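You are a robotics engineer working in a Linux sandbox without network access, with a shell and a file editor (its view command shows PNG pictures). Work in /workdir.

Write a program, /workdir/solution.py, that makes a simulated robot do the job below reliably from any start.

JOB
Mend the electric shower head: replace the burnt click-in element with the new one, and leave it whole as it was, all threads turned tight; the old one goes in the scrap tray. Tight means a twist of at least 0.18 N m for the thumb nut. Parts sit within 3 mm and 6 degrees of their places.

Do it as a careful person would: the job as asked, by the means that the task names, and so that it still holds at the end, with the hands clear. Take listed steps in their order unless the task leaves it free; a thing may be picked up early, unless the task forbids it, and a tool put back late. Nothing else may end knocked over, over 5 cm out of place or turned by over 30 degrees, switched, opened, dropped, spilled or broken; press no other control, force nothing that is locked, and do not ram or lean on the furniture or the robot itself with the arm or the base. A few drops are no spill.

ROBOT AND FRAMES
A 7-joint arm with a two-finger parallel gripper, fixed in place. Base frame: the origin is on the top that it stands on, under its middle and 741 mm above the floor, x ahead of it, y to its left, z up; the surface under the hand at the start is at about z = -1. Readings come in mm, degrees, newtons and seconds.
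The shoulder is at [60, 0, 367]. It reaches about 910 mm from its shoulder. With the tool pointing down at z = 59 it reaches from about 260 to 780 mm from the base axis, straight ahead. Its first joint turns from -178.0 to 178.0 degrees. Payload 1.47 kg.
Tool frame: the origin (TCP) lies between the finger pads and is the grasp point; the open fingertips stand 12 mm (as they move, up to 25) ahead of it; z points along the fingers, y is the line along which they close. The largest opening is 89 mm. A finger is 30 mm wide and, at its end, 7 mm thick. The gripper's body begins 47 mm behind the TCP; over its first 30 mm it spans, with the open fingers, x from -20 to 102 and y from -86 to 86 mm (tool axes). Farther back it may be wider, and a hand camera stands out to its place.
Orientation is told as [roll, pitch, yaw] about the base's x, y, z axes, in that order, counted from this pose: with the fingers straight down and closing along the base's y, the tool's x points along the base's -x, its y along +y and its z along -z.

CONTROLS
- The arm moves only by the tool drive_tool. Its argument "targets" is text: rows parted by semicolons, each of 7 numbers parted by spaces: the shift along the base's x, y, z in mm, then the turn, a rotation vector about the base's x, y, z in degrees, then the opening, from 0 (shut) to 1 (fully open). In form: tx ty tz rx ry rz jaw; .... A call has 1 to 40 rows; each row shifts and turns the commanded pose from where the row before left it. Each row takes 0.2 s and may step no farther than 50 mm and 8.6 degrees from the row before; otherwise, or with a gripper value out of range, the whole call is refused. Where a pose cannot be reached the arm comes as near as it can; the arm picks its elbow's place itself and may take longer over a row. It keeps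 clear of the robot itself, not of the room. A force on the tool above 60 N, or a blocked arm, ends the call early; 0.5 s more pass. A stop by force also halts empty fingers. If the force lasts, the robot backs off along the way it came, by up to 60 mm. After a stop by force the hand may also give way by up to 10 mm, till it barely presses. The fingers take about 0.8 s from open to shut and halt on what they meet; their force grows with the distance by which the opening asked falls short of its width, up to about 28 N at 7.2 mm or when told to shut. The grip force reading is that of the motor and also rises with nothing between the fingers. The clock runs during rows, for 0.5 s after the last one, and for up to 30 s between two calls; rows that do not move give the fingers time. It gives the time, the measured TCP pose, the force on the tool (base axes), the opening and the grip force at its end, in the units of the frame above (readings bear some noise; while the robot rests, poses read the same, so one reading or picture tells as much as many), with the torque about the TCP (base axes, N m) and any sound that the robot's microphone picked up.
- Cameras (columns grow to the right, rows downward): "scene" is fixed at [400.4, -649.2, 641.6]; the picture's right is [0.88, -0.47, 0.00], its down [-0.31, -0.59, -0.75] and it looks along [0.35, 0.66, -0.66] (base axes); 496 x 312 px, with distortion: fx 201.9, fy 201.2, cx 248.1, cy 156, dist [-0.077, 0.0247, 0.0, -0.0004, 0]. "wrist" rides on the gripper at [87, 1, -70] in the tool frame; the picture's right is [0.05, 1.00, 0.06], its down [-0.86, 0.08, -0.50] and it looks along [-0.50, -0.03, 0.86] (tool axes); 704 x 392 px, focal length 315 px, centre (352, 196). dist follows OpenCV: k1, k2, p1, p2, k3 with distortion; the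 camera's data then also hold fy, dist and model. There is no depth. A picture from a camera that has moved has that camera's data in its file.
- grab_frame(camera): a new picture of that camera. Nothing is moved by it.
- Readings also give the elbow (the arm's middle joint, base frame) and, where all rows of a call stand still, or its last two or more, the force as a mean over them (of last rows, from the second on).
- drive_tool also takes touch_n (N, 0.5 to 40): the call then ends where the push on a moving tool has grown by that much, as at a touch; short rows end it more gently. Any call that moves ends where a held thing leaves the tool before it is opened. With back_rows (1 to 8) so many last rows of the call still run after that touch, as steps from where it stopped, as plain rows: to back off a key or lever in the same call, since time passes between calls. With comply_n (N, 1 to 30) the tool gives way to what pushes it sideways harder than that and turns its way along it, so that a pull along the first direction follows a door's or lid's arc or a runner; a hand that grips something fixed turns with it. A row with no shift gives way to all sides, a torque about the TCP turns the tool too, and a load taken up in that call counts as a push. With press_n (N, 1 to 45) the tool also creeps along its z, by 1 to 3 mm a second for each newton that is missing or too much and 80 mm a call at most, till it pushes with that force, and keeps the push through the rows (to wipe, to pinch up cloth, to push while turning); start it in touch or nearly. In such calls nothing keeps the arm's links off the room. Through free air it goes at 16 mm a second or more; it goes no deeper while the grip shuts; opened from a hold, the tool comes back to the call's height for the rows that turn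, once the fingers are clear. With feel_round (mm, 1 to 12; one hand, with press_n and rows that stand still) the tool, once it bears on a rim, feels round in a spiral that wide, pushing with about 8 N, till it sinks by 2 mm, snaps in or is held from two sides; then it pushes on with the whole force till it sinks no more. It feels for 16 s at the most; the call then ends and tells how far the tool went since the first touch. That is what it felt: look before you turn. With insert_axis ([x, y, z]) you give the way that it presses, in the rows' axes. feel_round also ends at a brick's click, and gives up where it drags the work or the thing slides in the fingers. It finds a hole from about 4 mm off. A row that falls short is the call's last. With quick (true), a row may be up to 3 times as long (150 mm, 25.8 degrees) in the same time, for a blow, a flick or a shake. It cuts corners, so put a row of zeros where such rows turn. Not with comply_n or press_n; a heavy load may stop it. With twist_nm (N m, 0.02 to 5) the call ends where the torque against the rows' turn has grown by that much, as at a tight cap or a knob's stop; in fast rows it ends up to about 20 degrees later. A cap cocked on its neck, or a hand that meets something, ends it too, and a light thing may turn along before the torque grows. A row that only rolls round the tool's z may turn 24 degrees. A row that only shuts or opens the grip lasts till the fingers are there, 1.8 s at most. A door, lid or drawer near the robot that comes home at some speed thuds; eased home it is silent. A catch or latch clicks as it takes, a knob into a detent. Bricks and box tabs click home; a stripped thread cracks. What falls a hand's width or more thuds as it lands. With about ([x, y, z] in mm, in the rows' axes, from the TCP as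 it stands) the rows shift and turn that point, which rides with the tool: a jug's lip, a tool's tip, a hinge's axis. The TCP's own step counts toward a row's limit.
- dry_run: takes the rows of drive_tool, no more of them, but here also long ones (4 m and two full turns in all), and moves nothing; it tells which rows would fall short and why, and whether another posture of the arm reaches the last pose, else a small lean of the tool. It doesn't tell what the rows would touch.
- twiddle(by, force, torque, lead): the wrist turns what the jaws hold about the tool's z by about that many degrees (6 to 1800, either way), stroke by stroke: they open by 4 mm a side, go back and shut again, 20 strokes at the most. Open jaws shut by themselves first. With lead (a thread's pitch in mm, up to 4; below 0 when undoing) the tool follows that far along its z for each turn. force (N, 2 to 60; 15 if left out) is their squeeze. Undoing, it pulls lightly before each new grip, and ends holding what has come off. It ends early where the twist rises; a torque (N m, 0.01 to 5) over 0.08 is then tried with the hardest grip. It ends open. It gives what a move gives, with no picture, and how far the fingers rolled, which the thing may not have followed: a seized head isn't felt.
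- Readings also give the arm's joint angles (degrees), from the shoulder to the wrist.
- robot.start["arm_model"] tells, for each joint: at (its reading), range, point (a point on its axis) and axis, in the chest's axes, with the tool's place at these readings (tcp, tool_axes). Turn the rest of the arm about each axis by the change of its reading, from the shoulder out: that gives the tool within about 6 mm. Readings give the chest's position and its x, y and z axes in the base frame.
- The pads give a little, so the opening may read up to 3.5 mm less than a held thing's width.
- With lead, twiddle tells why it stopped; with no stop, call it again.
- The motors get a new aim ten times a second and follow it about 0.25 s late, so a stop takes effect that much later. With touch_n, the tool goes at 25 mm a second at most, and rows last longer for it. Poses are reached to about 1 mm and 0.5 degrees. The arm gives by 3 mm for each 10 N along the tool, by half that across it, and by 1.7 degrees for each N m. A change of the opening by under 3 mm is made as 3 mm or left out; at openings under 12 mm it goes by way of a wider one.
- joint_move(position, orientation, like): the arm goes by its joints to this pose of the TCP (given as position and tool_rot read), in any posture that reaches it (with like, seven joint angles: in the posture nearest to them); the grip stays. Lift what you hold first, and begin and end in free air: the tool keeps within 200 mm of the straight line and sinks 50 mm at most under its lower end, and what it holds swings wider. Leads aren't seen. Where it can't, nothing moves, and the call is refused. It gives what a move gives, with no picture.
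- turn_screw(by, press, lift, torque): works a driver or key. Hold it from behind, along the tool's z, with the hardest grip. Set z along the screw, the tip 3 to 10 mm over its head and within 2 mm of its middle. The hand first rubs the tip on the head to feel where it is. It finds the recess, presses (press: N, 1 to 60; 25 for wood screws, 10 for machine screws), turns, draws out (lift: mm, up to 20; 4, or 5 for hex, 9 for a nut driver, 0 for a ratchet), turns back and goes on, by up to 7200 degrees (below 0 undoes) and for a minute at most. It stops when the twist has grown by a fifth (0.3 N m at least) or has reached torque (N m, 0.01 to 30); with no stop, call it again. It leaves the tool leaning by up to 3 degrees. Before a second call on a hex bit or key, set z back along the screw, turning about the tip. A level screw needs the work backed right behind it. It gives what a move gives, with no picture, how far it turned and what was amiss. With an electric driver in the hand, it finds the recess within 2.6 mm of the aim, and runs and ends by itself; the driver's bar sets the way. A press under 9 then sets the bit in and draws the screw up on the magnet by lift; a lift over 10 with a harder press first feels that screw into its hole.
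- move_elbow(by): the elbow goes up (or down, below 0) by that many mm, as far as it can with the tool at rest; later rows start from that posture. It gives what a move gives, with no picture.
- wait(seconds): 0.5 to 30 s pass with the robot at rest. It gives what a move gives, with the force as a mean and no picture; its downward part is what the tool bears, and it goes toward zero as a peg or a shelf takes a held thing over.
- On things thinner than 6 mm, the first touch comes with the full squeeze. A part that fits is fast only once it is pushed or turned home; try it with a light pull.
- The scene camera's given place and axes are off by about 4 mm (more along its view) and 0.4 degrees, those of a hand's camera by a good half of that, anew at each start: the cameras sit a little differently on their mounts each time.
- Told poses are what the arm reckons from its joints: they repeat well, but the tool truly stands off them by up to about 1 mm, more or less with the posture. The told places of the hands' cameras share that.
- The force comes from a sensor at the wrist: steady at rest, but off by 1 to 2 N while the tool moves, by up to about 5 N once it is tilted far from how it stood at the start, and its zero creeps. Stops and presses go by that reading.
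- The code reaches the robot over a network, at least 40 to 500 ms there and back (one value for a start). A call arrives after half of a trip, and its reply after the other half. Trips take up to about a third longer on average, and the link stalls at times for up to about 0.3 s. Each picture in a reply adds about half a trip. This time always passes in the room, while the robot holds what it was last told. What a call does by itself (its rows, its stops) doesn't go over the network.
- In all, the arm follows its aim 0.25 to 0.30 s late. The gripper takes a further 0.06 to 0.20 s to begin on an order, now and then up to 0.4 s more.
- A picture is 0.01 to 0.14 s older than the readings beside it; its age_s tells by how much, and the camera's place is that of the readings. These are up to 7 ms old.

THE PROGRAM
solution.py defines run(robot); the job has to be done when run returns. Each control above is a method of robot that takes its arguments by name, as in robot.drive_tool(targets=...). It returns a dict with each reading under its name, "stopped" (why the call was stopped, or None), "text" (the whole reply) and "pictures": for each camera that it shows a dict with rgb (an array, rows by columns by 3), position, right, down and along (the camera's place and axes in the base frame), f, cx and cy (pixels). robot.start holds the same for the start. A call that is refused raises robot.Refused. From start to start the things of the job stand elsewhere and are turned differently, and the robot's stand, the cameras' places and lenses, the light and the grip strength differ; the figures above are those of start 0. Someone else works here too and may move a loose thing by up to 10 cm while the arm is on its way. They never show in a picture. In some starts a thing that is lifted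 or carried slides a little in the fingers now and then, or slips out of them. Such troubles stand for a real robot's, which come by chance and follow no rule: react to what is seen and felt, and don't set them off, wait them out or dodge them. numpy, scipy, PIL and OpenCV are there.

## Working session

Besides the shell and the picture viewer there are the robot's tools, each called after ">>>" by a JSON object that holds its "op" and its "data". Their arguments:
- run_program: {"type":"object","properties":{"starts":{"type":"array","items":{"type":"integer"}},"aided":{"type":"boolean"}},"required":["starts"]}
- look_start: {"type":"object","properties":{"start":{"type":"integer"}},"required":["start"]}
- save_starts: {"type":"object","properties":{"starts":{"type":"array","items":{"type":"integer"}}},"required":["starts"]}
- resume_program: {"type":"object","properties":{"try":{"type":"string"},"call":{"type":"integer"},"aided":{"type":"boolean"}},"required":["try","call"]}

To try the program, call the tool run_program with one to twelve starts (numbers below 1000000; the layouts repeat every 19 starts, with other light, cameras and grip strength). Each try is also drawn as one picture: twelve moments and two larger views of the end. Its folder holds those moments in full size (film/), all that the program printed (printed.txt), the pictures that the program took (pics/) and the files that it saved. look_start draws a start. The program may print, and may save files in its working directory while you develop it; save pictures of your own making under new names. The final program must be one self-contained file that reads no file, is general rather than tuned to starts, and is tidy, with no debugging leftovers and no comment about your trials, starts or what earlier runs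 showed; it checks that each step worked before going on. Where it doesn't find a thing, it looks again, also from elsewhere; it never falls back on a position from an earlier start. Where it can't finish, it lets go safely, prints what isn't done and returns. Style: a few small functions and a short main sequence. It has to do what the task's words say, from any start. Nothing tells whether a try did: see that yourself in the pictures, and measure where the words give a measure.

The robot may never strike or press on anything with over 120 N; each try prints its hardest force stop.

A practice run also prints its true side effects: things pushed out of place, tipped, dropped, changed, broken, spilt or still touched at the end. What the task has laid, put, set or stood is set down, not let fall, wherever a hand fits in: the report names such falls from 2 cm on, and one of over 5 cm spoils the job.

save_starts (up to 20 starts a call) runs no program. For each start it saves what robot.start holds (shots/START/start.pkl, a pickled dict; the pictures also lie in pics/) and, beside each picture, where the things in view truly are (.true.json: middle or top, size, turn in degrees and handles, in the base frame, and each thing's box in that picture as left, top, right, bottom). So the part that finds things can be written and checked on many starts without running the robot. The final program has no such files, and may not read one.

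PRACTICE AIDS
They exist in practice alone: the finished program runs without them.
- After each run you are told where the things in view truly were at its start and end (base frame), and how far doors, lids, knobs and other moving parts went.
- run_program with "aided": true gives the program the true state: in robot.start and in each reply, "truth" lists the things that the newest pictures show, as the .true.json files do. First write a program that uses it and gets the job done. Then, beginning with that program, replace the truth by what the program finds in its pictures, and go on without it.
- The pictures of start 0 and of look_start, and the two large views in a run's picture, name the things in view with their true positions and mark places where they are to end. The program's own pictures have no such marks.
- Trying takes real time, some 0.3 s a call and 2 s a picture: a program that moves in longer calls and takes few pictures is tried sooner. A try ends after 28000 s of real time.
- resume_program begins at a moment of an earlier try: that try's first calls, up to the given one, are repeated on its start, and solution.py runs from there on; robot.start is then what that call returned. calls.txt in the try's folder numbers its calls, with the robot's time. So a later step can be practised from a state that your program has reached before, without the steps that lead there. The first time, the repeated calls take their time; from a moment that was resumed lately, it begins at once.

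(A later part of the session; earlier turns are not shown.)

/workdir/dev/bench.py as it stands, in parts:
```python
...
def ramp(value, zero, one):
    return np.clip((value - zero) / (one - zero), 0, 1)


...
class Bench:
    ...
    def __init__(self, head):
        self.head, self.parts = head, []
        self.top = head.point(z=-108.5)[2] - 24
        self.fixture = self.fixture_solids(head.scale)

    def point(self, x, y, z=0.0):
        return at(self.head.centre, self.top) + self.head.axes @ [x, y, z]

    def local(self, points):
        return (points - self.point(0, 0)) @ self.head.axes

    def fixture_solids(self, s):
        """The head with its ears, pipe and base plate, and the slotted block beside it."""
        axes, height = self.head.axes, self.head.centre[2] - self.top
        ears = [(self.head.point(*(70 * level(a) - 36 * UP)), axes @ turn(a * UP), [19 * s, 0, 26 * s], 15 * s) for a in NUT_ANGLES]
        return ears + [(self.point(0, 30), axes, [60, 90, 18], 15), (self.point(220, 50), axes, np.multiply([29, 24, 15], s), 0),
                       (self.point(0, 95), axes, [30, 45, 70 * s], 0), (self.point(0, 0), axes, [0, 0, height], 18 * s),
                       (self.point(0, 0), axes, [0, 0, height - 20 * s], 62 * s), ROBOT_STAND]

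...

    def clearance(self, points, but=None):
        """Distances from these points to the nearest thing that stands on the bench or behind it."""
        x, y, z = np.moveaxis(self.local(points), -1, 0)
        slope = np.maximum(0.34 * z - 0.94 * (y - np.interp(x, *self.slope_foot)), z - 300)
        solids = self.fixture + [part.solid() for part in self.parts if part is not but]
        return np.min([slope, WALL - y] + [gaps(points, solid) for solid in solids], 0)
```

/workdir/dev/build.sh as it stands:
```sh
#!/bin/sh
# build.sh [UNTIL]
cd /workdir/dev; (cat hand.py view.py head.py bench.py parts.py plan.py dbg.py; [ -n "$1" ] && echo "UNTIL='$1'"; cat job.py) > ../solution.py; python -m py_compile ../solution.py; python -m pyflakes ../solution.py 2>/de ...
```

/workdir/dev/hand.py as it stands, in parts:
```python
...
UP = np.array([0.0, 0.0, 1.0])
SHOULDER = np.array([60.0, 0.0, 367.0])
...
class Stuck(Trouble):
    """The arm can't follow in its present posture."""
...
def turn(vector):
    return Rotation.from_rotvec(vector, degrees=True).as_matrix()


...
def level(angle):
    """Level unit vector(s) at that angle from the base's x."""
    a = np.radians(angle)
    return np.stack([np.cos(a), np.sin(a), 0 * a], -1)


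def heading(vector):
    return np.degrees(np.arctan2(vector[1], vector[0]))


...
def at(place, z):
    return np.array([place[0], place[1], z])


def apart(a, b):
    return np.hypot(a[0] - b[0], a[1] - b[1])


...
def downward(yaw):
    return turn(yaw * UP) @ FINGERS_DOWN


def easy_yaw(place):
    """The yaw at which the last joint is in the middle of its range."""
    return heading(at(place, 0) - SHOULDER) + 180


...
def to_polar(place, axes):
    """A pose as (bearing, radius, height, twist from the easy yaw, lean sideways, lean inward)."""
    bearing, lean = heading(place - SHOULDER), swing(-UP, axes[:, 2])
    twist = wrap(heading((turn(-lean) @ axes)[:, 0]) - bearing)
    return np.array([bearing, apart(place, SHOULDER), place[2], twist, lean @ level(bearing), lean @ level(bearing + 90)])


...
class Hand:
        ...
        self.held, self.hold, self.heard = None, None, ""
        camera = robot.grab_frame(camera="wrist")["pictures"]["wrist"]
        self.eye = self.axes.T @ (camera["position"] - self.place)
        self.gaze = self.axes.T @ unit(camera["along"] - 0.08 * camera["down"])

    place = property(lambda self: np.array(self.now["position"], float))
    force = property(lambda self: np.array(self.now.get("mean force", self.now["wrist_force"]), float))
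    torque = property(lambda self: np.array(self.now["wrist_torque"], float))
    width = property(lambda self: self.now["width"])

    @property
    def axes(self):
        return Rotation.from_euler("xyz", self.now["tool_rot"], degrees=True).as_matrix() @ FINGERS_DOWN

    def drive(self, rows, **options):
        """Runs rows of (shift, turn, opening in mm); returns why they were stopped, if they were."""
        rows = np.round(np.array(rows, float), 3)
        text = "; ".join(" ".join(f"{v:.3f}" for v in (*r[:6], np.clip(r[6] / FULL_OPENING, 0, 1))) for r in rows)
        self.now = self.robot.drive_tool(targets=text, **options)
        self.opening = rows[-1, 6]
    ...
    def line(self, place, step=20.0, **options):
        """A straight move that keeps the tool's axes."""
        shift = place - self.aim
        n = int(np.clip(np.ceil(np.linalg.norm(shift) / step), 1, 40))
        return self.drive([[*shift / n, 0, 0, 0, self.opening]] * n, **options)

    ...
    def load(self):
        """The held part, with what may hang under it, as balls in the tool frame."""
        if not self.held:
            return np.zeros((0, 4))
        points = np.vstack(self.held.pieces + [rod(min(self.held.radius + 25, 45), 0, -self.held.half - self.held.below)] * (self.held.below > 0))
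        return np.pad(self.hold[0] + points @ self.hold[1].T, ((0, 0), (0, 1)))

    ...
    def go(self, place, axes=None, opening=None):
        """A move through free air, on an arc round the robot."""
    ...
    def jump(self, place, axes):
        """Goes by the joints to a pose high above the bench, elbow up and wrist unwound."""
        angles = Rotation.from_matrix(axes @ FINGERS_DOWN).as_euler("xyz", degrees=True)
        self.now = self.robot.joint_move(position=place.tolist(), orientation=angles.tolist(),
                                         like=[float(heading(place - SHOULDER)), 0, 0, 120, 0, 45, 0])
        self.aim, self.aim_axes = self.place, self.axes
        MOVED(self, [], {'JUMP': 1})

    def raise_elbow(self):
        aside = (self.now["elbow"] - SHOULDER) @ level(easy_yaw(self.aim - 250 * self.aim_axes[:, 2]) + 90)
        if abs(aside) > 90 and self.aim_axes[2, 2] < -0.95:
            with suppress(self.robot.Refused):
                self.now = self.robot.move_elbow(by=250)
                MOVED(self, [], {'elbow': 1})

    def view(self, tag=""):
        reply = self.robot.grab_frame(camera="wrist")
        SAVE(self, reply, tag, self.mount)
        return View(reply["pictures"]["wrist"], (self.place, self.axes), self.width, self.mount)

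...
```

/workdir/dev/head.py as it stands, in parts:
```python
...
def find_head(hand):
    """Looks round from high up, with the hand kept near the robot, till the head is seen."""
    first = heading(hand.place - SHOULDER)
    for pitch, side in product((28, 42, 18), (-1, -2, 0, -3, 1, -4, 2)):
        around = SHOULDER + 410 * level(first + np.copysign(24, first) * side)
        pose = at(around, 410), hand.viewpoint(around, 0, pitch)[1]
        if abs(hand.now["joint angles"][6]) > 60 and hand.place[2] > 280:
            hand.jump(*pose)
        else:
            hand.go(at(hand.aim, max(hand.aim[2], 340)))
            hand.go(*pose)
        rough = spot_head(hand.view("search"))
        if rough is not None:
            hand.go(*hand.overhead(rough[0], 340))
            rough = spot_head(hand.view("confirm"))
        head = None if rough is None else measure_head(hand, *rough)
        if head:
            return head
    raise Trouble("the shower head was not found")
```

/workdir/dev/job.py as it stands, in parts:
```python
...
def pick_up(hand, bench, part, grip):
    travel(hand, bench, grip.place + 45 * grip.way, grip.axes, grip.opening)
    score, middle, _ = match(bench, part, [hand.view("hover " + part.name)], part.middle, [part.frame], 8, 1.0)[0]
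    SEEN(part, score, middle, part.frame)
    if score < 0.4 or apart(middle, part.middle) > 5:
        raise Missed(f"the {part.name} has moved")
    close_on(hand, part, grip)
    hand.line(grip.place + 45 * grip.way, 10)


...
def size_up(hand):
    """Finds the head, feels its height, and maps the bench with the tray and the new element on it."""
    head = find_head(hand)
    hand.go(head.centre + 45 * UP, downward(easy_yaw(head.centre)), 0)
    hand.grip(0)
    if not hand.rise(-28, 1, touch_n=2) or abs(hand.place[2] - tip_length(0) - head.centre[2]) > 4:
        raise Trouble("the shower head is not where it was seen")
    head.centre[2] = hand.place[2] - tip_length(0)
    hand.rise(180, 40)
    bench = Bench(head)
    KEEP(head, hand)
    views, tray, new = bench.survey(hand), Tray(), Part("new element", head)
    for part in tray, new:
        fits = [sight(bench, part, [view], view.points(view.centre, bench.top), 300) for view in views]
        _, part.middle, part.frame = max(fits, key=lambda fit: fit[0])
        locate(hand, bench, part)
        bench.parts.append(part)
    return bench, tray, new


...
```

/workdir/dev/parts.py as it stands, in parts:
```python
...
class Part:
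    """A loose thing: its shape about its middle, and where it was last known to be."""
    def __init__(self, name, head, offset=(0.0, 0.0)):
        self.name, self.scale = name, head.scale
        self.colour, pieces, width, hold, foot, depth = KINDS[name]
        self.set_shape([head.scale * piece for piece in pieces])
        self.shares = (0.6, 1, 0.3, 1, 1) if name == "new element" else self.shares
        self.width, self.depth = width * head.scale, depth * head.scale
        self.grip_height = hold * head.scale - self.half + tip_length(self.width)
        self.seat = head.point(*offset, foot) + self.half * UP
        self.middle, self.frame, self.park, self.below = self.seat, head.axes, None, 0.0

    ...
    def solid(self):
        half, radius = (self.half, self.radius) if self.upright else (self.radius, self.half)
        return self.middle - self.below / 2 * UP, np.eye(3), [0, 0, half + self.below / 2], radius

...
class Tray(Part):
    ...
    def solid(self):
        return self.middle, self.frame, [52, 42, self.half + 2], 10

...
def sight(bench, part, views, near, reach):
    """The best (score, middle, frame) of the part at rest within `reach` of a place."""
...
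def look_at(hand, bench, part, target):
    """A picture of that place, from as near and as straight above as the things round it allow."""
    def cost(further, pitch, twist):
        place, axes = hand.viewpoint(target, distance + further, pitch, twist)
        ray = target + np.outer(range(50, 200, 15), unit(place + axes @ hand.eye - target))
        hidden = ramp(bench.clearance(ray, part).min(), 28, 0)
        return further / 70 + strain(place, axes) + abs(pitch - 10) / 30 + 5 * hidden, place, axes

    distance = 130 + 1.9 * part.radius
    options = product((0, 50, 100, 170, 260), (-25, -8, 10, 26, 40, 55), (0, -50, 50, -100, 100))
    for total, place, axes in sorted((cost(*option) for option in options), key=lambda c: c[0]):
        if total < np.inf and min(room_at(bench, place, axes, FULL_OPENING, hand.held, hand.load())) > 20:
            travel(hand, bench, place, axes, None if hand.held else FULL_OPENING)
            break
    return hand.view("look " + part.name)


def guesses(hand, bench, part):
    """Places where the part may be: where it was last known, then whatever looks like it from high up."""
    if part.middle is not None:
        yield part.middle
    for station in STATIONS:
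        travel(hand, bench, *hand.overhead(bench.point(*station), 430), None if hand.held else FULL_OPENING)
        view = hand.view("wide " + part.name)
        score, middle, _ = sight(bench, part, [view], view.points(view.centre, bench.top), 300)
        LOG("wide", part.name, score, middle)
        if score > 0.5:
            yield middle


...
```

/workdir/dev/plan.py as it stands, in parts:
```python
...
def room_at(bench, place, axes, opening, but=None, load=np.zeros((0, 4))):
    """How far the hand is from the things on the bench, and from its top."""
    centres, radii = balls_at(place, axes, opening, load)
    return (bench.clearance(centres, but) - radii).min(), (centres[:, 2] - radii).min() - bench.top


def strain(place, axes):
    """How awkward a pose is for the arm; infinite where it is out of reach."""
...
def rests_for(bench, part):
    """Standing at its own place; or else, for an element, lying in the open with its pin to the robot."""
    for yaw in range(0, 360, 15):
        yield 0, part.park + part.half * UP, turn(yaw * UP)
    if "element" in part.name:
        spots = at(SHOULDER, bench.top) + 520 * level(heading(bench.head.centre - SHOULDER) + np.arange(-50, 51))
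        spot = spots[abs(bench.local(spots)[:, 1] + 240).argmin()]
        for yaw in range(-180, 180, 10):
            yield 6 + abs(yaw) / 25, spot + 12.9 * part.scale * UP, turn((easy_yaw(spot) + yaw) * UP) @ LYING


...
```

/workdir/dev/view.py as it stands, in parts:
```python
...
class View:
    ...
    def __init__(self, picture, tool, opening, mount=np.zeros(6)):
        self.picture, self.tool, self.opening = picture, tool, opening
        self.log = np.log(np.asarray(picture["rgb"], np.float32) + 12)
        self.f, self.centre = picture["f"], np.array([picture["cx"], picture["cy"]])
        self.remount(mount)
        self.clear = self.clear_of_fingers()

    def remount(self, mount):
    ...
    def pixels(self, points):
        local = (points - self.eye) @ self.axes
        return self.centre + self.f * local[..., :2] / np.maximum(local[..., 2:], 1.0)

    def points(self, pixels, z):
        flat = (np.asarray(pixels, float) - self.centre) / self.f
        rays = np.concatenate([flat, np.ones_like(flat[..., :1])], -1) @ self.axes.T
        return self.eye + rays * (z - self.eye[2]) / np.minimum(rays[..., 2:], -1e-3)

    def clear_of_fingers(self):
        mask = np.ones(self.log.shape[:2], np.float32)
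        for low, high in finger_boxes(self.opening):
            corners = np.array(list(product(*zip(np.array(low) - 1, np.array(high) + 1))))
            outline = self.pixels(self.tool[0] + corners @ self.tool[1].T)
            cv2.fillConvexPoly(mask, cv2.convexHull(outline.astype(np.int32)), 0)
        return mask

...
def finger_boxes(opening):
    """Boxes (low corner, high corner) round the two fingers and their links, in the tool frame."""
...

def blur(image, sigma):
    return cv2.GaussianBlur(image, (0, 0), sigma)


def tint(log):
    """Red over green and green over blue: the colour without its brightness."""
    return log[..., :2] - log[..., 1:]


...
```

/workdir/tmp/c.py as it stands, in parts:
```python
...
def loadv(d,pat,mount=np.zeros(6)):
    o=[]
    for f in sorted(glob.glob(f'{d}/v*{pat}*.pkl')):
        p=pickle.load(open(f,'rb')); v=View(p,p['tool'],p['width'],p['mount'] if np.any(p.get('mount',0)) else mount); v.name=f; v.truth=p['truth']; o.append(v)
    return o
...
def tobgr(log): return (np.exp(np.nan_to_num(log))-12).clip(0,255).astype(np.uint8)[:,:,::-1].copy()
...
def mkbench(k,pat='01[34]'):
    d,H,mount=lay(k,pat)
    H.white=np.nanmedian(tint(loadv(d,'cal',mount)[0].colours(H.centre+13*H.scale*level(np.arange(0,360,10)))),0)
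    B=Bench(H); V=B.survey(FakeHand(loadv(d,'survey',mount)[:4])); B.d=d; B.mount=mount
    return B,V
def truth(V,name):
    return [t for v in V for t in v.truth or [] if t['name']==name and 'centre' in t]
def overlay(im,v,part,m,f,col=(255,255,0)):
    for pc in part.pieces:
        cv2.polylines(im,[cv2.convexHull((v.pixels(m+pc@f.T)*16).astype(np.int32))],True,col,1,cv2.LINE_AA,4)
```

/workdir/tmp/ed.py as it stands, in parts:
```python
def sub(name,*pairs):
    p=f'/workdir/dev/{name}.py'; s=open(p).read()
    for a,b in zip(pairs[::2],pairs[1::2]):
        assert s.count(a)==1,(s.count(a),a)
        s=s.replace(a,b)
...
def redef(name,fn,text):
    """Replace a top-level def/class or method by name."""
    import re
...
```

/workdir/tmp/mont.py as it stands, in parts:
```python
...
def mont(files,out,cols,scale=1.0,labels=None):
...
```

```bash
cd /workdir; cat tmp/t7.py; cat tmp/t12.py
```

```text
exec(open('/workdir/tmp/c.py').read())
ims=[];lab=[];R={}
for k in range(19):
    B,V=mkbench(k); E=Part('new element',B.head); T=Tray(); t0=time.time()
    t=truth(V,'new element')[0]; c=np.array(t['centre']); tt=truth(V,'scrap tray')[0]
    out=[sight(B,E,[v],v.points(v.centre,B.top),300) for v in V]
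    o2=max([sight(B,T,[v],v.points(v.centre,B.top),300) for v in V],key=lambda o:o[0])
    print(k,B.wood,' '.join('%.2f/%.0f/%s'%(o[0],apart(o[1],c),'up' if o[2][2,2]>.7 else '%.0f'%wrap(heading(o[2][:,2]))) for o in out),'tray %.2f %.0f %.0f'%(o2[0],apart(o2[1],tt['centre']),wrap(heading(o2[2][:,0])-tt['yaw'],180)),tt['size'],'%.1fs'%(time.time()-t0))
    o=sight(B,E,V,c,20); R[k]=(o,o2); print('      all %.2f %.1f %.0f'%(o[0],apart(o[1],c),heading(o[2][:,2])))
    im=np.dstack([(B.room*2).clip(0,255).astype(np.uint8)]*3); im[B.room==0]=(0,0,120); im[np.arange(241),((B.slope_foot[1]+600)/5).astype(int)]=(0,255,0)
    ims.append(np.rot90(im).copy());lab.append(k)
mont(ims,'/workdir/tmp/m1.png',7,1,lab); pickle.dump(R,open('/workdir/tmp/poses.pkl','wb'))
exec(open('/workdir/tmp/c.py').read())
ims=[];lab=[]
for k in (2,4,7,8,10,12,13,14,16,18):
    B,V=mkbench(k,'030')
    v=[v for v in loadv(B.d,'look_new') if truth([v],'new element') and truth([v],'new element')[0]['tilt']>50][-1]
    c=np.array(truth([v],'new element')[0]['centre']); G=plane(c,45,0.5); L=v.colours(G); t=tint(L)-B.head.white
    med=np.nanmedian(t,(0,1)); hi=t[t[...,0]>np.nanpercentile(t[...,0],97.5)].mean(0)
    vt=loadv(B.d,'look_scrap')[0]; tt=np.nanmedian(tint(vt.colours(plane(np.array(truth([vt],'scrap tray')[0]['centre']),30,1.))),(0,1))-B.head.white
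    print(k,'white',B.head.white,'wood',B.wood,'local',med,'orange',hi,'tray',tt)
    g=lambda a:np.dstack([(np.nan_to_num(a)*255).clip(0,255).astype(np.uint8)]*3)
    ims.append(np.vstack([tobgr(L),g((t[...,0]-med[0])*1.6+.3),g(B.likeness(L,'orange')),g(B.likeness(L,'grey'))])); lab.append(k)
mont(ims,'/workdir/tmp/m1.png',10,1,lab)
```

View /workdir/start0/pics/000_scene.png

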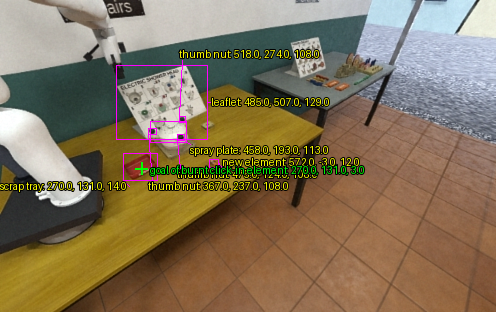

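```bash
cd /workdir && cat > tmp/p.py <<'EOF'
exec(open('/workdir/tmp/ed.py').read())
redef('bench','likeness','''
    def likeness(self, log, colour):
        """How much each log colour looks like the named one, from 0 to 1."""
        tints = tint(log) - self.head.white
        red, yellow, woody = tints[..., 0], tints[..., 1], tints @ self.wood / (self.wood @ self.wood)
        usual_red = np.median(np.r_[self.wood[0], red[abs(red - self.wood[0]) < 0.1]])
        redder, grey = ramp(red - usual_red, 0.06, 0.19), ramp(woody, 0.8, 0.5) * ramp(abs(red), 0.4, 0.25)
        return {"wood": ramp(woody, 0.4, 0.7) * ramp(red - usual_red, 0.3, 0.1),
                "orange": redder * ramp(yellow, 0.15, 0.4),
                "red": redder * ramp(yellow, 0.55, 0.35),
                "green": ramp(red, 0.0, -0.3) * ramp(yellow, -0.2, 0.0),
                "blue": ramp(yellow, -0.05, -0.3),
                "grey": grey * ramp(yellow, -0.35, -0.2)}[colour].astype(np.float32)
''')
EOF
python tmp/p.py; cat > tmp/t13.py <<'EOF'
exec(open('/workdir/tmp/c.py').read())
LOG=lambda *a:None
for k in (2,4,7,8,10,12,13,14,16,18):
    B,V=mkbench(k,'030'); E=Part('new element',B.head); T=Tray(); out=[]
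    if len(sys.argv)>1: E.shares=eval(sys.argv[1])
    for v in loadv(B.d,'look_new'):
        t=truth([v],'new element')
        if not t: continue
        c=np.array(t[0]['centre']); o=sight(B,E,[v],c,16)
        out.append('%.2f/%.1f/%s%s'%(o[0],apart(o[1],c),'U' if o[2][2,2]>.7 else 'L','U' if t[0]['tilt']<30 else 'L'))
    for v in loadv(B.d,'look_scrap')[-1:]:
        t=truth([v],'scrap tray'); c=np.array(t[0]['centre']); o=sight(B,T,[v],c,16); out.append('T %.2f/%.1f'%(o[0],apart(o[1],c))); T.middle,T.frame=o[1:]
    B.parts.append(T)
    c=np.array(truth(V,'new element')[0]['centre'])
    o=[sight(B,E,[v],v.points(v.centre,B.top),300) for v in V]
    print(k,B.wood,*out,'|',*['%.2f/%.0f'%(a[0],apart(a[1],c)) for a in o])
EOF
python tmp/t13.py; python tmp/t13.py "(0.6,1,0.15,1,1)"
```

```text
2 [0.32 0.1 ] 0.79/0.9/LL 0.80/0.9/LL 0.80/1.2/LL 0.97/1.5/UU T 0.96/2.0 | 0.39/281 0.48/284 0.84/1 0.75/3
4 [0.36 0.3 ] 0.87/0.7/LL 0.87/0.0/LL 0.82/0.5/LL 0.96/0.5/UU T 0.98/1.0 | 0.25/422 0.12/374 0.80/0 0.77/3
7 [0.31 0.75] 0.80/1.8/LL 0.80/1.8/LL 0.80/1.1/LL 0.82/1.3/LL 0.97/2.0/UU T 0.97/2.2 | 0.28/435 0.35/471 0.47/404 0.79/2
8 [0.22 1.02] 0.82/0.9/LL 0.81/0.9/LL 0.80/0.5/LL 0.97/0.0/UU T 0.95/0.0 | 0.73/344 0.73/308 0.83/1 0.83/0
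10 [0.18 0.76] 0.80/1.2/LL 0.81/1.8/LL 0.81/0.0/LL 0.95/0.5/UU T 0.98/0.0 | 0.66/445 0.65/431 0.76/7 0.78/2
12 [0.38 0.54] 0.82/1.3/LL 0.82/1.2/LL 0.82/0.7/LL 0.79/1.1/UU T 0.96/1.4 | 0.45/230 0.84/1 0.87/1 0.64/7
13 [0.23 0.56] 0.81/0.5/LL 0.81/1.0/LL 0.81/1.0/LL 0.80/1.5/LL 0.95/0.5/UU T 0.99/0.0 | 0.45/477 0.51/476 0.71/27 0.84/1
14 [0.25 0.33] 0.80/1.1/LL 0.80/1.1/LL 0.84/0.0/LL 0.98/0.7/UU T 0.98/1.0 | 0.71/4 0.82/1 0.85/1 0.00/580
16 [0.15 0.59] 0.82/0.7/LL 0.83/0.7/LL 0.81/0.5/LL 0.94/0.7/UU T 0.99/1.4 | 0.28/345 0.46/329 0.75/3 0.78/1
18 [0.38 0.39] 0.85/1.3/LL 0.85/1.3/LL 0.79/1.8/LL 0.97/0.7/UU T 0.92/0.0 | 0.42/373 0.59/252 0.38/40 0.75/1
2 [0.32 0.1 ] 0.80/0.9/LL 0.81/0.9/LL 0.81/1.2/LL 0.97/1.5/UU T 0.96/2.0 | 0.35/279 0.48/284 0.84/1 0.78/3
4 [0.36 0.3 ] 0.88/0.7/LL 0.88/0.0/LL 0.81/0.5/LL 0.96/0.5/UU T 0.98/1.0 | 0.25/422 0.13/374 0.79/0 0.77/3
7 [0.31 0.75] 0.82/1.8/LL 0.82/1.8/LL 0.82/1.1/LL 0.83/1.3/LL 0.98/2.0/UU T 0.97/2.2 | 0.32/435 0.34/471 0.49/389 0.80/2
8 [0.22 1.02] 0.77/0.9/LL 0.77/0.9/LL 0.76/0.5/LL 0.96/0.0/UU T 0.95/0.0 | 0.75/343 0.74/304 0.80/1 0.73/2
10 [0.18 0.76] 0.76/1.2/LL 0.78/1.8/LL 0.76/0.0/LL 0.94/0.5/UU T 0.98/0.0 | 0.69/445 0.65/534 0.83/2 0.75/2
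12 [0.38 0.54] 0.83/1.3/LL 0.83/1.2/LL 0.83/0.7/LL 0.80/1.1/UU T 0.96/1.4 | 0.44/230 0.86/1 0.88/1 0.67/8
13 [0.23 0.56] 0.81/0.5/LL 0.81/1.0/LL 0.78/1.0/LL 0.78/1.1/LL 0.95/0.5/UU T 0.99/0.0 | 0.44/453 0.46/490 0.70/27 0.84/1
14 [0.25 0.33] 0.80/0.7/LL 0.81/1.1/LL 0.85/0.0/LL 0.98/0.7/UU T 0.98/1.0 | 0.72/5 0.83/1 0.85/1 0.00/580
16 [0.15 0.59] 0.81/0.7/LL 0.82/0.7/LL 0.77/0.5/LL 0.94/0.7/UU T 0.99/1.4 | 0.31/345 0.48/329 0.84/0 0.76/1
18 [0.38 0.39] 0.87/1.3/LL 0.86/1.3/LL 0.81/1.8/LL 0.98/0.7/UU T 0.92/0.0 | 0.41/373 0.58/252 0.40/41 0.77/1
```

```bash
cd /workdir && cat > tmp/t14.py <<'EOF'
exec(open('/workdir/tmp/c.py').read())
LOG=lambda *a:None
ims=[];lab=[]
for k in (8,10,18):
    B,V=mkbench(k,'030'); E=Part('new element',B.head); T=Tray()
    for v in loadv(B.d,'look_scrap')[-1:]:
        t=truth([v],'scrap tray'); c=np.array(t[0]['centre']); o=sight(B,T,[v],c,16); T.middle,T.frame=o[1:]
    B.parts.append(T)
    v=V[1]; o=sight(B,E,[v],v.points(v.centre,B.top),300)
    im=tobgr(v.log); overlay(im,v,E,*o[1:]); ims.append(im); lab.append(k)
    ims.append(np.dstack([(B.likeness(v.log,'orange')*255).astype(np.uint8)]*3)); lab.append(k)
mont(ims,'/workdir/tmp/m1.png',2,1,lab)
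EOF
python tmp/t14.py
```

```text
(no output)
```

View /workdir/tmp/m1.png

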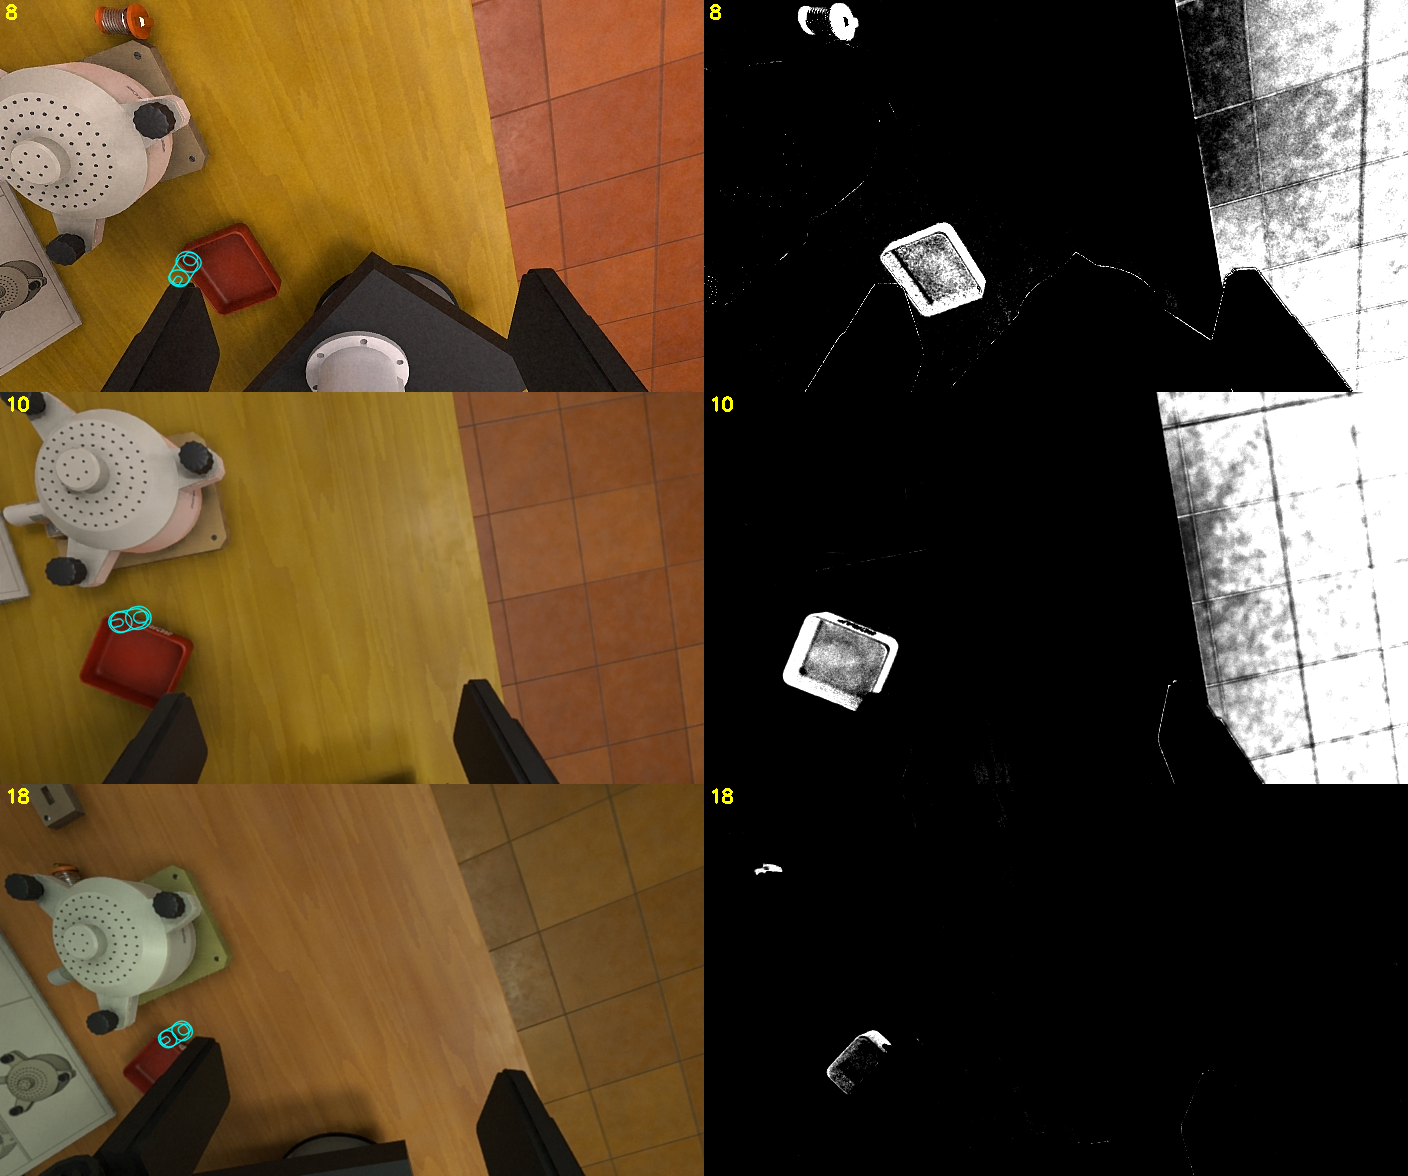

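```bash
cd /workdir && cat > tmp/p.py <<'EOF'
exec(open('/workdir/tmp/ed.py').read())
sub('view','''        self.clear = self.clear_of_fingers()
''','''        self.clear = np.ones(self.log.shape[:2], np.float32)
        for low, high in finger_boxes(opening):
            self.hide(tool[0] + box_corners(np.subtract(low, 1), np.add(high, 1)) @ tool[1].T)
''','self.picture, self.tool, self.opening = picture, tool, opening','self.picture = picture',
'''def blur(image''','''def box_corners(low, high):
    return np.array(list(product(*zip(low, high))), float)


def blur(image''')
redef('view','clear_of_fingers','''
    def hide(self, corners):
        """Leaves a convex thing out of the picture."""
        if ((corners - self.eye) @ self.axes[:, 2]).max() > 5:
            cv2.fillConvexPoly(self.clear, cv2.convexHull(np.clip(self.pixels(corners), -30000, 30000).astype(np.int32)), 0)
''')
sub('bench','''    def clearance(self''','''    def hide_others(self, view, part):
        """Leaves out of the picture the known things that could be taken for this part."""
        solids = [other.solid() for other in self.parts if other is not part] + self.fixture[:-1] * (part.colour == "grey")
        for middle, axes, half, rounding in solids:
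            corners = box_corners(np.negative(half), half)[:, None] + rounding * level(np.arange(0, 360, 30))
            view.hide(middle + corners.reshape(-1, 3) @ axes.T)
        return view

    def clearance(self''')
sub('parts','return hand.view("look " + part.name)','return bench.hide_others(hand.view("look " + part.name), part)',
'view = hand.view("wide " + part.name)','view = bench.hide_others(hand.view("wide " + part.name), part)',
'(0.6, 1, 0.3, 1, 1)','(0.6, 1, 0.2, 1, 1)',
'further / 70 + strain(place, axes) + abs(pitch - 10) / 30','further / 70 + strain(place, axes) + abs(twist) / 100 + abs(pitch - 10) / 30')
sub('job','fits = [sight(bench, part, [view], view','fits = [sight(bench, part, [bench.hide_others(view, part)], view',
'[hand.view("hover " + part.name)]','[bench.hide_others(hand.view("hover " + part.name), part)]')
sub('hand','''        if abs(aside) > 90 and self.aim_axes[2, 2] < -0.95:
''','''        if (abs(aside) > 90 or abs(self.joints[4]) > 35) and self.aim_axes[2, 2] < -0.95:
''','''    width = property(lambda self: self.now["width"])
''','''    width = property(lambda self: self.now["width"])
    joints = property(lambda self: self.now["joint angles"])
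    contorted = property(lambda self: self.aim_axes[2, 2] < -0.99 and (abs(self.joints[4]) > 70 or abs(self.joints[2]) > 100))
''')
sub('head','hand.now["joint angles"][6]','hand.joints[6]')
redef('plan','travel','''
def cross(hand, bench, place, axes, opening):
    """Goes up and across to above a pose, by the lowest way that clears everything."""
    widest = max(hand.width, opening or 0)
    for z in np.arange(min(hand.aim[2], place[2], 400), 420, 12):
        start, end = at(hand.aim, max(z, hand.aim[2])), at(place, max(z, place[2]))
        path = map(from_polar, np.linspace(to_polar(start, hand.aim_axes), to_polar(end, axes), 25))
        if all(min(room_at(bench, *pose, widest, hand.held, hand.load())) > 14 for pose in path):
            break
    if start[2] > hand.aim[2] + 1:
        hand.go(start)
    hand.go(end, axes, opening)
    hand.raise_elbow()


def travel(hand, bench, place, axes, opening=None):
    """Goes to a pose over the top of everything; an arm that winds itself up on the way is first unwound."""
    try:
        cross(hand, bench, place, axes, opening)
        if hand.contorted:
            raise Stuck("the arm is wound up")
    except Stuck:
        hand.line(at(hand.aim, max(hand.aim[2], 360)), 30)
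        hand.jump(at(bench.clearing, 360), downward(easy_yaw(bench.clearing)))
        cross(hand, bench, place, axes, opening)
    if np.linalg.norm(hand.aim - place) > 1:
        hand.go(place, axes)
''')
sub('plan','''        spots = at(SHOULDER, bench.top) + 520 * level(heading(bench.head.centre - SHOULDER) + np.arange(-50, 51))
        spot = spots[abs(bench.local(spots)[:, 1] + 240).argmin()]
''','','spot + 12.9 * part.scale * UP, turn((easy_yaw(spot) + yaw)','bench.clearing + 12.9 * part.scale * UP, turn((easy_yaw(bench.clearing) + yaw)')
sub('bench','''        self.fixture = self.fixture_solids(head.scale)
''','''        self.fixture = self.fixture_solids(head.scale)
        arc = at(SHOULDER, self.top) + 520 * level(heading(head.centre - SHOULDER) + np.arange(-50, 51))
        self.clearing = arc[abs(self.local(arc)[:, 1] + 240).argmin()]
''')
EOF
python tmp/p.py; sed -i 's/o=\[sight(B,E,\[v\],v.points/o=[sight(B,E,[B.hide_others(v,E)],v.points/' tmp/t13.py; python tmp/t13.py; dev/build.sh; grep -h "^  m" runs/030_start13/log.txt | cut -c1-170 | sed -n 1,60p
```

```text
2 [0.32 0.1 ] 0.80/0.9/LL 0.81/0.9/LL 0.81/1.2/LL 0.97/1.5/UU T 0.96/2.0 | 0.01/505 0.00/492 0.84/1 0.77/3
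4 [0.36 0.3 ] 0.88/0.7/LL 0.88/0.0/LL 0.82/0.5/LL 0.96/0.5/UU T 0.98/1.0 | 0.00/633 0.00/403 0.80/0 0.77/3
7 [0.31 0.75] 0.82/1.8/LL 0.82/1.8/LL 0.81/1.1/LL 0.83/1.3/LL 0.98/2.0/UU T 0.97/2.2 | 0.00/707 0.00/643 0.00/483 0.80/2
8 [0.22 1.02] 0.79/0.9/LL 0.79/0.9/LL 0.77/0.5/LL 0.97/0.0/UU T 0.95/0.0 | 0.63/780 0.61/16 0.81/1 0.74/1
10 [0.18 0.76] 0.78/1.2/LL 0.79/1.8/LL 0.78/0.0/LL 0.95/0.5/UU T 0.98/0.0 | 0.26/370 0.00/688 0.82/2 0.76/2
12 [0.38 0.54] 0.83/1.3/LL 0.83/1.2/LL 0.83/0.7/LL 0.80/1.1/UU T 0.96/1.4 | 0.01/309 0.86/1 0.88/1 0.66/7
13 [0.23 0.56] 0.82/0.5/LL 0.81/1.0/LL 0.80/1.0/LL 0.79/1.1/LL 0.95/0.5/UU T 0.99/0.0 | 0.17/343 0.07/356 0.70/27 0.84/1
14 [0.25 0.33] 0.80/0.7/LL 0.81/1.1/LL 0.85/0.0/LL 0.98/0.7/UU T 0.98/1.0 | 0.72/5 0.83/1 0.85/1 0.00/580
16 [0.15 0.59] 0.81/0.7/LL 0.82/0.7/LL 0.79/0.5/LL 0.94/0.7/UU T 0.99/1.4 | 0.21/653 0.12/262 0.85/0 0.77/1
18 [0.38 0.39] 0.86/1.3/LL 0.86/1.3/LL 0.81/1.8/LL 0.97/0.7/UU T 0.92/0.0 | 0.13/474 0.00/341 0.40/40 0.77/1
1234 ../solution.py
  m t 3.5 n 0 JUMP=1 p 339.0 300.5 410.0 d 0.0 0.0 0.0 tw 0 ln 28 F -0.1 0.1 0.0 Tz 0.01 w 88.8 j 46 -34 1 144 1 42 -1  
  m t 6.1 n 4  p 480.2 346.9 376.0 d -0.2 0.1 -0.5 tw 0 ln 26 F 0.0 -0.1 0.1 Tz 0.02 w 88.8 j 41 -4 -2 123 0 35 -1  
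  m t 8.1 n 1  p 478.8 346.7 336.8 d -1.0 0.1 0.3 tw 0 ln 26 F 0.2 0.2 0.0 Tz 0.03 w 88.8 j 41 -2 -1 128 0 28 -1  
  m t 10.1 n 4  p 567.2 295.9 217.9 d -0.5 -0.0 0.4 tw 10 ln 0 F 0.0 0.0 -0.2 Tz -0.01 w 88.8 j 34 29 -4 96 2 55 -11  
  m t 12.3 n 5  p 445.2 441.3 217.5 d -0.3 -0.1 -0.0 tw -9 ln 0 F 0.1 0.2 0.0 Tz 0.0 w 88.8 j 50 28 -2 97 0 54 9  
  m t 14.3 n 3  p 520.1 381.6 213.1 d -1.0 0.8 0.8 tw 1 ln 15 F 0.0 0.1 0.1 Tz -0.02 w 88.8 j 41 44 -3 70 2 81 -2  
  m t 18.3 n 13  p 525.3 367.7 190.1 d -0.2 -0.1 -0.7 tw 102 ln 0 F 0.0 -0.1 0.0 Tz -0.01 w 88.8 j 25 33 17 96 -12 53 -94  
  m t 24.3 n 24  p 493.8 390.2 190.2 d 0.4 0.2 -0.6 tw -102 ln 0 F 0.3 0.0 0.1 Tz -0.01 w 88.8 j 59 32 -20 99 13 52 93  
  m t 28.9 n 12  p 511.0 373.8 179.9 d 1.1 0.1 0.4 tw 0 ln 0 F 0.0 0.0 0.1 Tz 0.0 w 0.0 j 42 32 -3 99 2 50 -1  
  m t 29.9 n 1  p 510.7 374.1 179.9 d 0.5 0.4 0.3 tw 0 ln 0 F 0.0 0.0 0.0 Tz 0.0 w 0.0 j 42 32 -3 99 2 50 -1  
  m t 35.5 n 28 touch=2 p 510.5 374.2 157.8 d 0.3 0.5 0.0 tw -0 ln 0 F 0.2 0.1 0.6 Tz 0.0 w 0.0 j 42 34 -2 99 2 47 -1 TOUCH 24 
  m t 37.3 n 5  p 510.0 373.4 337.0 d -0.2 -0.3 -0.8 tw 0 ln 0 F 0.1 -0.1 -0.2 Tz -0.01 w 0.0 j 41 22 -2 86 1 71 0  
  m t 39.9 n 8  p 252.7 372.2 330.9 d 0.5 0.6 -0.3 tw 1 ln 26 F 0.6 0.3 0.3 Tz 0.04 w 88.8 j 57 -26 6 151 6 29 -6  
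  m t 43.0 n 9  p 405.6 104.6 331.4 d -0.1 -0.3 -0.2 tw 1 ln 26 F 0.0 0.1 0.0 Tz 0.01 w 88.8 j 22 -40 -5 160 -6 35 3  
  m t 45.8 n 7  p 655.5 166.5 330.3 d 0.5 0.7 -0.9 tw 1 ln 26 F -0.2 -0.1 0.1 Tz 0.02 w 88.8 j 23 12 -8 111 3 31 -3  
  m t 48.7 n 8  p 631.1 443.8 326.1 d 0.8 -0.7 0.6 tw 0 ln 38 F 0.5 -0.6 0.1 Tz 0.05 w 88.8 j 38 28 0 96 1 18 -1  
  m t 53.5 n 10  p 331.0 290.5 190.2 d 0.0 -0.4 -0.4 tw 1 ln 10 F 0.0 -0.1 -0.1 Tz 0.01 w 88.8 j 42 -5 5 152 2 23 -2  
  m t 62.0 n 12  p 737.2 390.1 143.8 d 0.9 0.4 -0.4 tw 0 ln 26 F 0.0 0.0 0.2 Tz 0.02 w 88.8 j 31 60 -1 65 2 29 -2  
  m t 63.4 n 2  p 736.7 390.1 72.0 d 0.4 0.4 -0.2 tw 0 ln 26 F 0.3 0.0 0.2 Tz 0.02 w 88.8 j 30 69 -1 61 2 24 -2  
  m t 65.5 n 1  p 735.9 389.6 72.0 d 0.6 0.6 -0.2 tw 0 ln 26 F 0.0 -0.1 0.2 Tz 0.02 w 88.8 j 30 69 -1 62 2 23 -2  
  m t 68.5 n 4  p 770.3 417.4 72.2 d -0.3 0.7 -0.2 tw 27 ln 45 F -0.2 0.0 -0.1 Tz 0.03 w 41.6 j 13 84 34 50 -2 15 -49  
  m t 71.7 n 9 touch=4 p 769.9 417.2 26.5 d -0.7 0.5 -0.9 tw 26 ln 45 F 0.1 -0.1 0.3 Tz 0.04 w 41.6 j 16 94 35 37 -2 18 -52  
  m t 73.1 n 1  p 770.1 417.1 26.9 d -0.5 0.4 -0.5 tw 26 ln 45 F 0.0 0.0 0.5 Tz 0.04 w 24.4 j 16 93 35 37 -2 18 -52  
  m t 75.0 n 5  p 770.2 416.7 72.0 d -0.4 0.0 -0.4 tw 26 ln 45 F 0.1 0.1 -0.2 Tz 0.03 w 24.4 j 13 84 33 50 -2 15 -49  
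  m t 78.1 n 10  p 559.6 143.7 42.2 d -0.4 0.9 -0.7 tw 90 ln 45 F 0.2 0.1 0.0 Tz 0.03 w 24.4 j -46 70 52 104 -13 43 -105  
  m t 81.3 n 16 touch=1.5 p 560.3 143.5 27.1 d 0.4 0.5 0.0 tw 90 ln 45 F 0.2 0.0 0.7 Tz 0.02 w 24.4 j -45 72 51 103 -14 42 -106 TOUCH 12 
  m t 82.8 n 1  p 560.3 143.5 27.1 d 0.4 0.5 0.0 tw 90 ln 45 F 0.0 -0.1 0.3 Tz 0.01 w 40.8 j -45 72 51 103 -14 42 -106  
  m t 84.2 n 3  p 560.3 143.9 72.1 d 0.4 0.9 0.0 tw 90 ln 45 F 0.0 -0.2 -0.1 Tz 0.0 w 40.8 j -48 67 55 106 -12 45 -103  
  m t 88.0 n 12  p 540.2 130.0 82.3 d 1.0 0.0 0.6 tw 1 ln 10 F 0.1 -0.1 0.3 Tz -0.01 w 88.8 j 10 28 4 131 -8 12 6  
  m t 92.4 n 11  p 559.2 147.8 69.3 d 0.3 0.8 0.0 tw -90 ln 0 F -0.2 0.1 0.1 Tz -0.01 w 42.4 j 31 36 -14 116 16 30 79  
  m t 95.7 n 10 touch=4 p 559.8 147.3 24.6 d 0.9 0.3 0.3 tw -89 ln 0 F -0.2 -0.1 0.2 Tz -0.01 w 42.4 j 29 42 -11 114 18 26 77  
  m t 97.1 n 1  p 559.8 147.2 24.9 d 0.9 0.2 0.6 tw -89 ln 0 F -0.1 -0.1 0.3 Tz -0.01 w 24.0 j 29 42 -11 114 18 26 77  
  m t 99.0 n 5  p 559.2 146.6 69.9 d 0.3 -0.4 0.6 tw -89 ln 0 F 0.1 0.0 -0.2 Tz -0.02 w 24.0 j 30 36 -14 116 16 30 78  
  m t 102.1 n 11  p 555.9 139.5 40.7 d 0.1 0.0 -0.2 tw -0 ln 0 F 0.0 0.1 0.0 Tz -0.01 w 24.0 j 12 38 4 116 -6 26 4  
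  m t 105.5 n 16 touch=1.5 p 556.3 139.9 25.0 d 0.5 0.4 0.0 tw -0 ln 0 F -0.1 0.1 0.5 Tz -0.01 w 24.0 j 12 41 4 115 -6 24 5 TOUCH 13 
  m t 107.0 n 1  p 556.2 139.8 24.9 d 0.4 0.3 -0.1 tw -0 ln 0 F 0.0 0.1 0.2 Tz -0.01 w 40.4 j 12 41 4 115 -6 24 5  
  m t 108.5 n 3  p 555.4 139.5 70.0 d -0.4 0.0 0.0 tw -0 ln 0 F 0.0 0.1 -0.1 Tz -0.03 w 40.4 j 11 34 4 117 -5 29 4  
  m t 110.7 n 2  p 539.2 130.3 81.3 d -0.2 0.6 -0.3 tw 1 ln 10 F -0.1 0.1 0.0 Tz -0.01 w 88.4 j 11 28 3 131 -7 12 4  
  m t 114.0 n 6  p 546.9 136.9 69.8 d 0.3 -0.1 0.3 tw 0 ln 60 F 0.4 -0.3 0.3 Tz 0.07 w 42.4 j 21 58 -5 138 -1 -76 5  
  m t 117.2 n 10 touch=4 p 547.0 137.5 24.4 d 0.4 0.5 -0.1 tw 0 ln 60 F 0.0 -0.1 0.2 Tz 0.04 w 42.4 j 20 68 -5 131 0 -79 5  
  m t 119.2 n 1  p 546.8 137.4 24.5 d 0.2 0.4 -0.0 tw 0 ln 60 F 0.2 -0.2 1.0 Tz 0.05 w 24.0 j 21 68 -5 131 0 -79 5  
  m t 121.0 n 5  p 546.8 137.6 69.4 d 0.2 0.6 -0.1 tw 0 ln 60 F -0.1 -0.2 0.0 Tz 0.04 w 24.0 j 21 58 -5 138 0 -77 5  
  m t 124.3 n 12  p 477.5 22.9 53.2 d 1.3 0.5 1.0 tw -3 ln 34 F 0.1 0.1 0.1 Tz -0.01 w 24.0 j -5 44 9 103 -5 68 6  
  m t 125.4 n 1  p 475.6 21.8 51.7 d -0.6 -0.6 -0.5 tw -3 ln 34 F 0.1 0.0 0.0 Tz -0.02 w 24.0 j -5 44 8 103 -5 68 6  
  m t 128.7 n 16 touch=1.5 p 475.6 22.0 36.8 d -0.5 -0.3 0.0 tw -3 ln 34 F -0.2 0.0 0.6 Tz -0.01 w 24.0 j -5 46 8 102 -5 66 6 TOUCH 13 
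  m t 130.2 n 1  p 475.7 22.0 36.7 d -0.4 -0.3 -0.1 tw -3 ln 34 F 0.0 0.1 0.2 Tz -0.02 w 39.6 j -5 46 8 102 -5 66 6  
  m t 131.6 n 3  p 474.8 21.5 81.7 d -1.3 -0.8 -0.1 tw -3 ln 34 F 0.0 0.1 -0.1 Tz -0.02 w 39.6 j -6 40 9 104 -4 71 5  
  m t 134.2 n 6  p 435.9 15.7 94.6 d -0.7 0.2 -0.1 tw 1 ln 10 F 0.3 0.3 0.2 Tz -0.02 w 88.8 j -6 12 5 156 -11 2 7  
```

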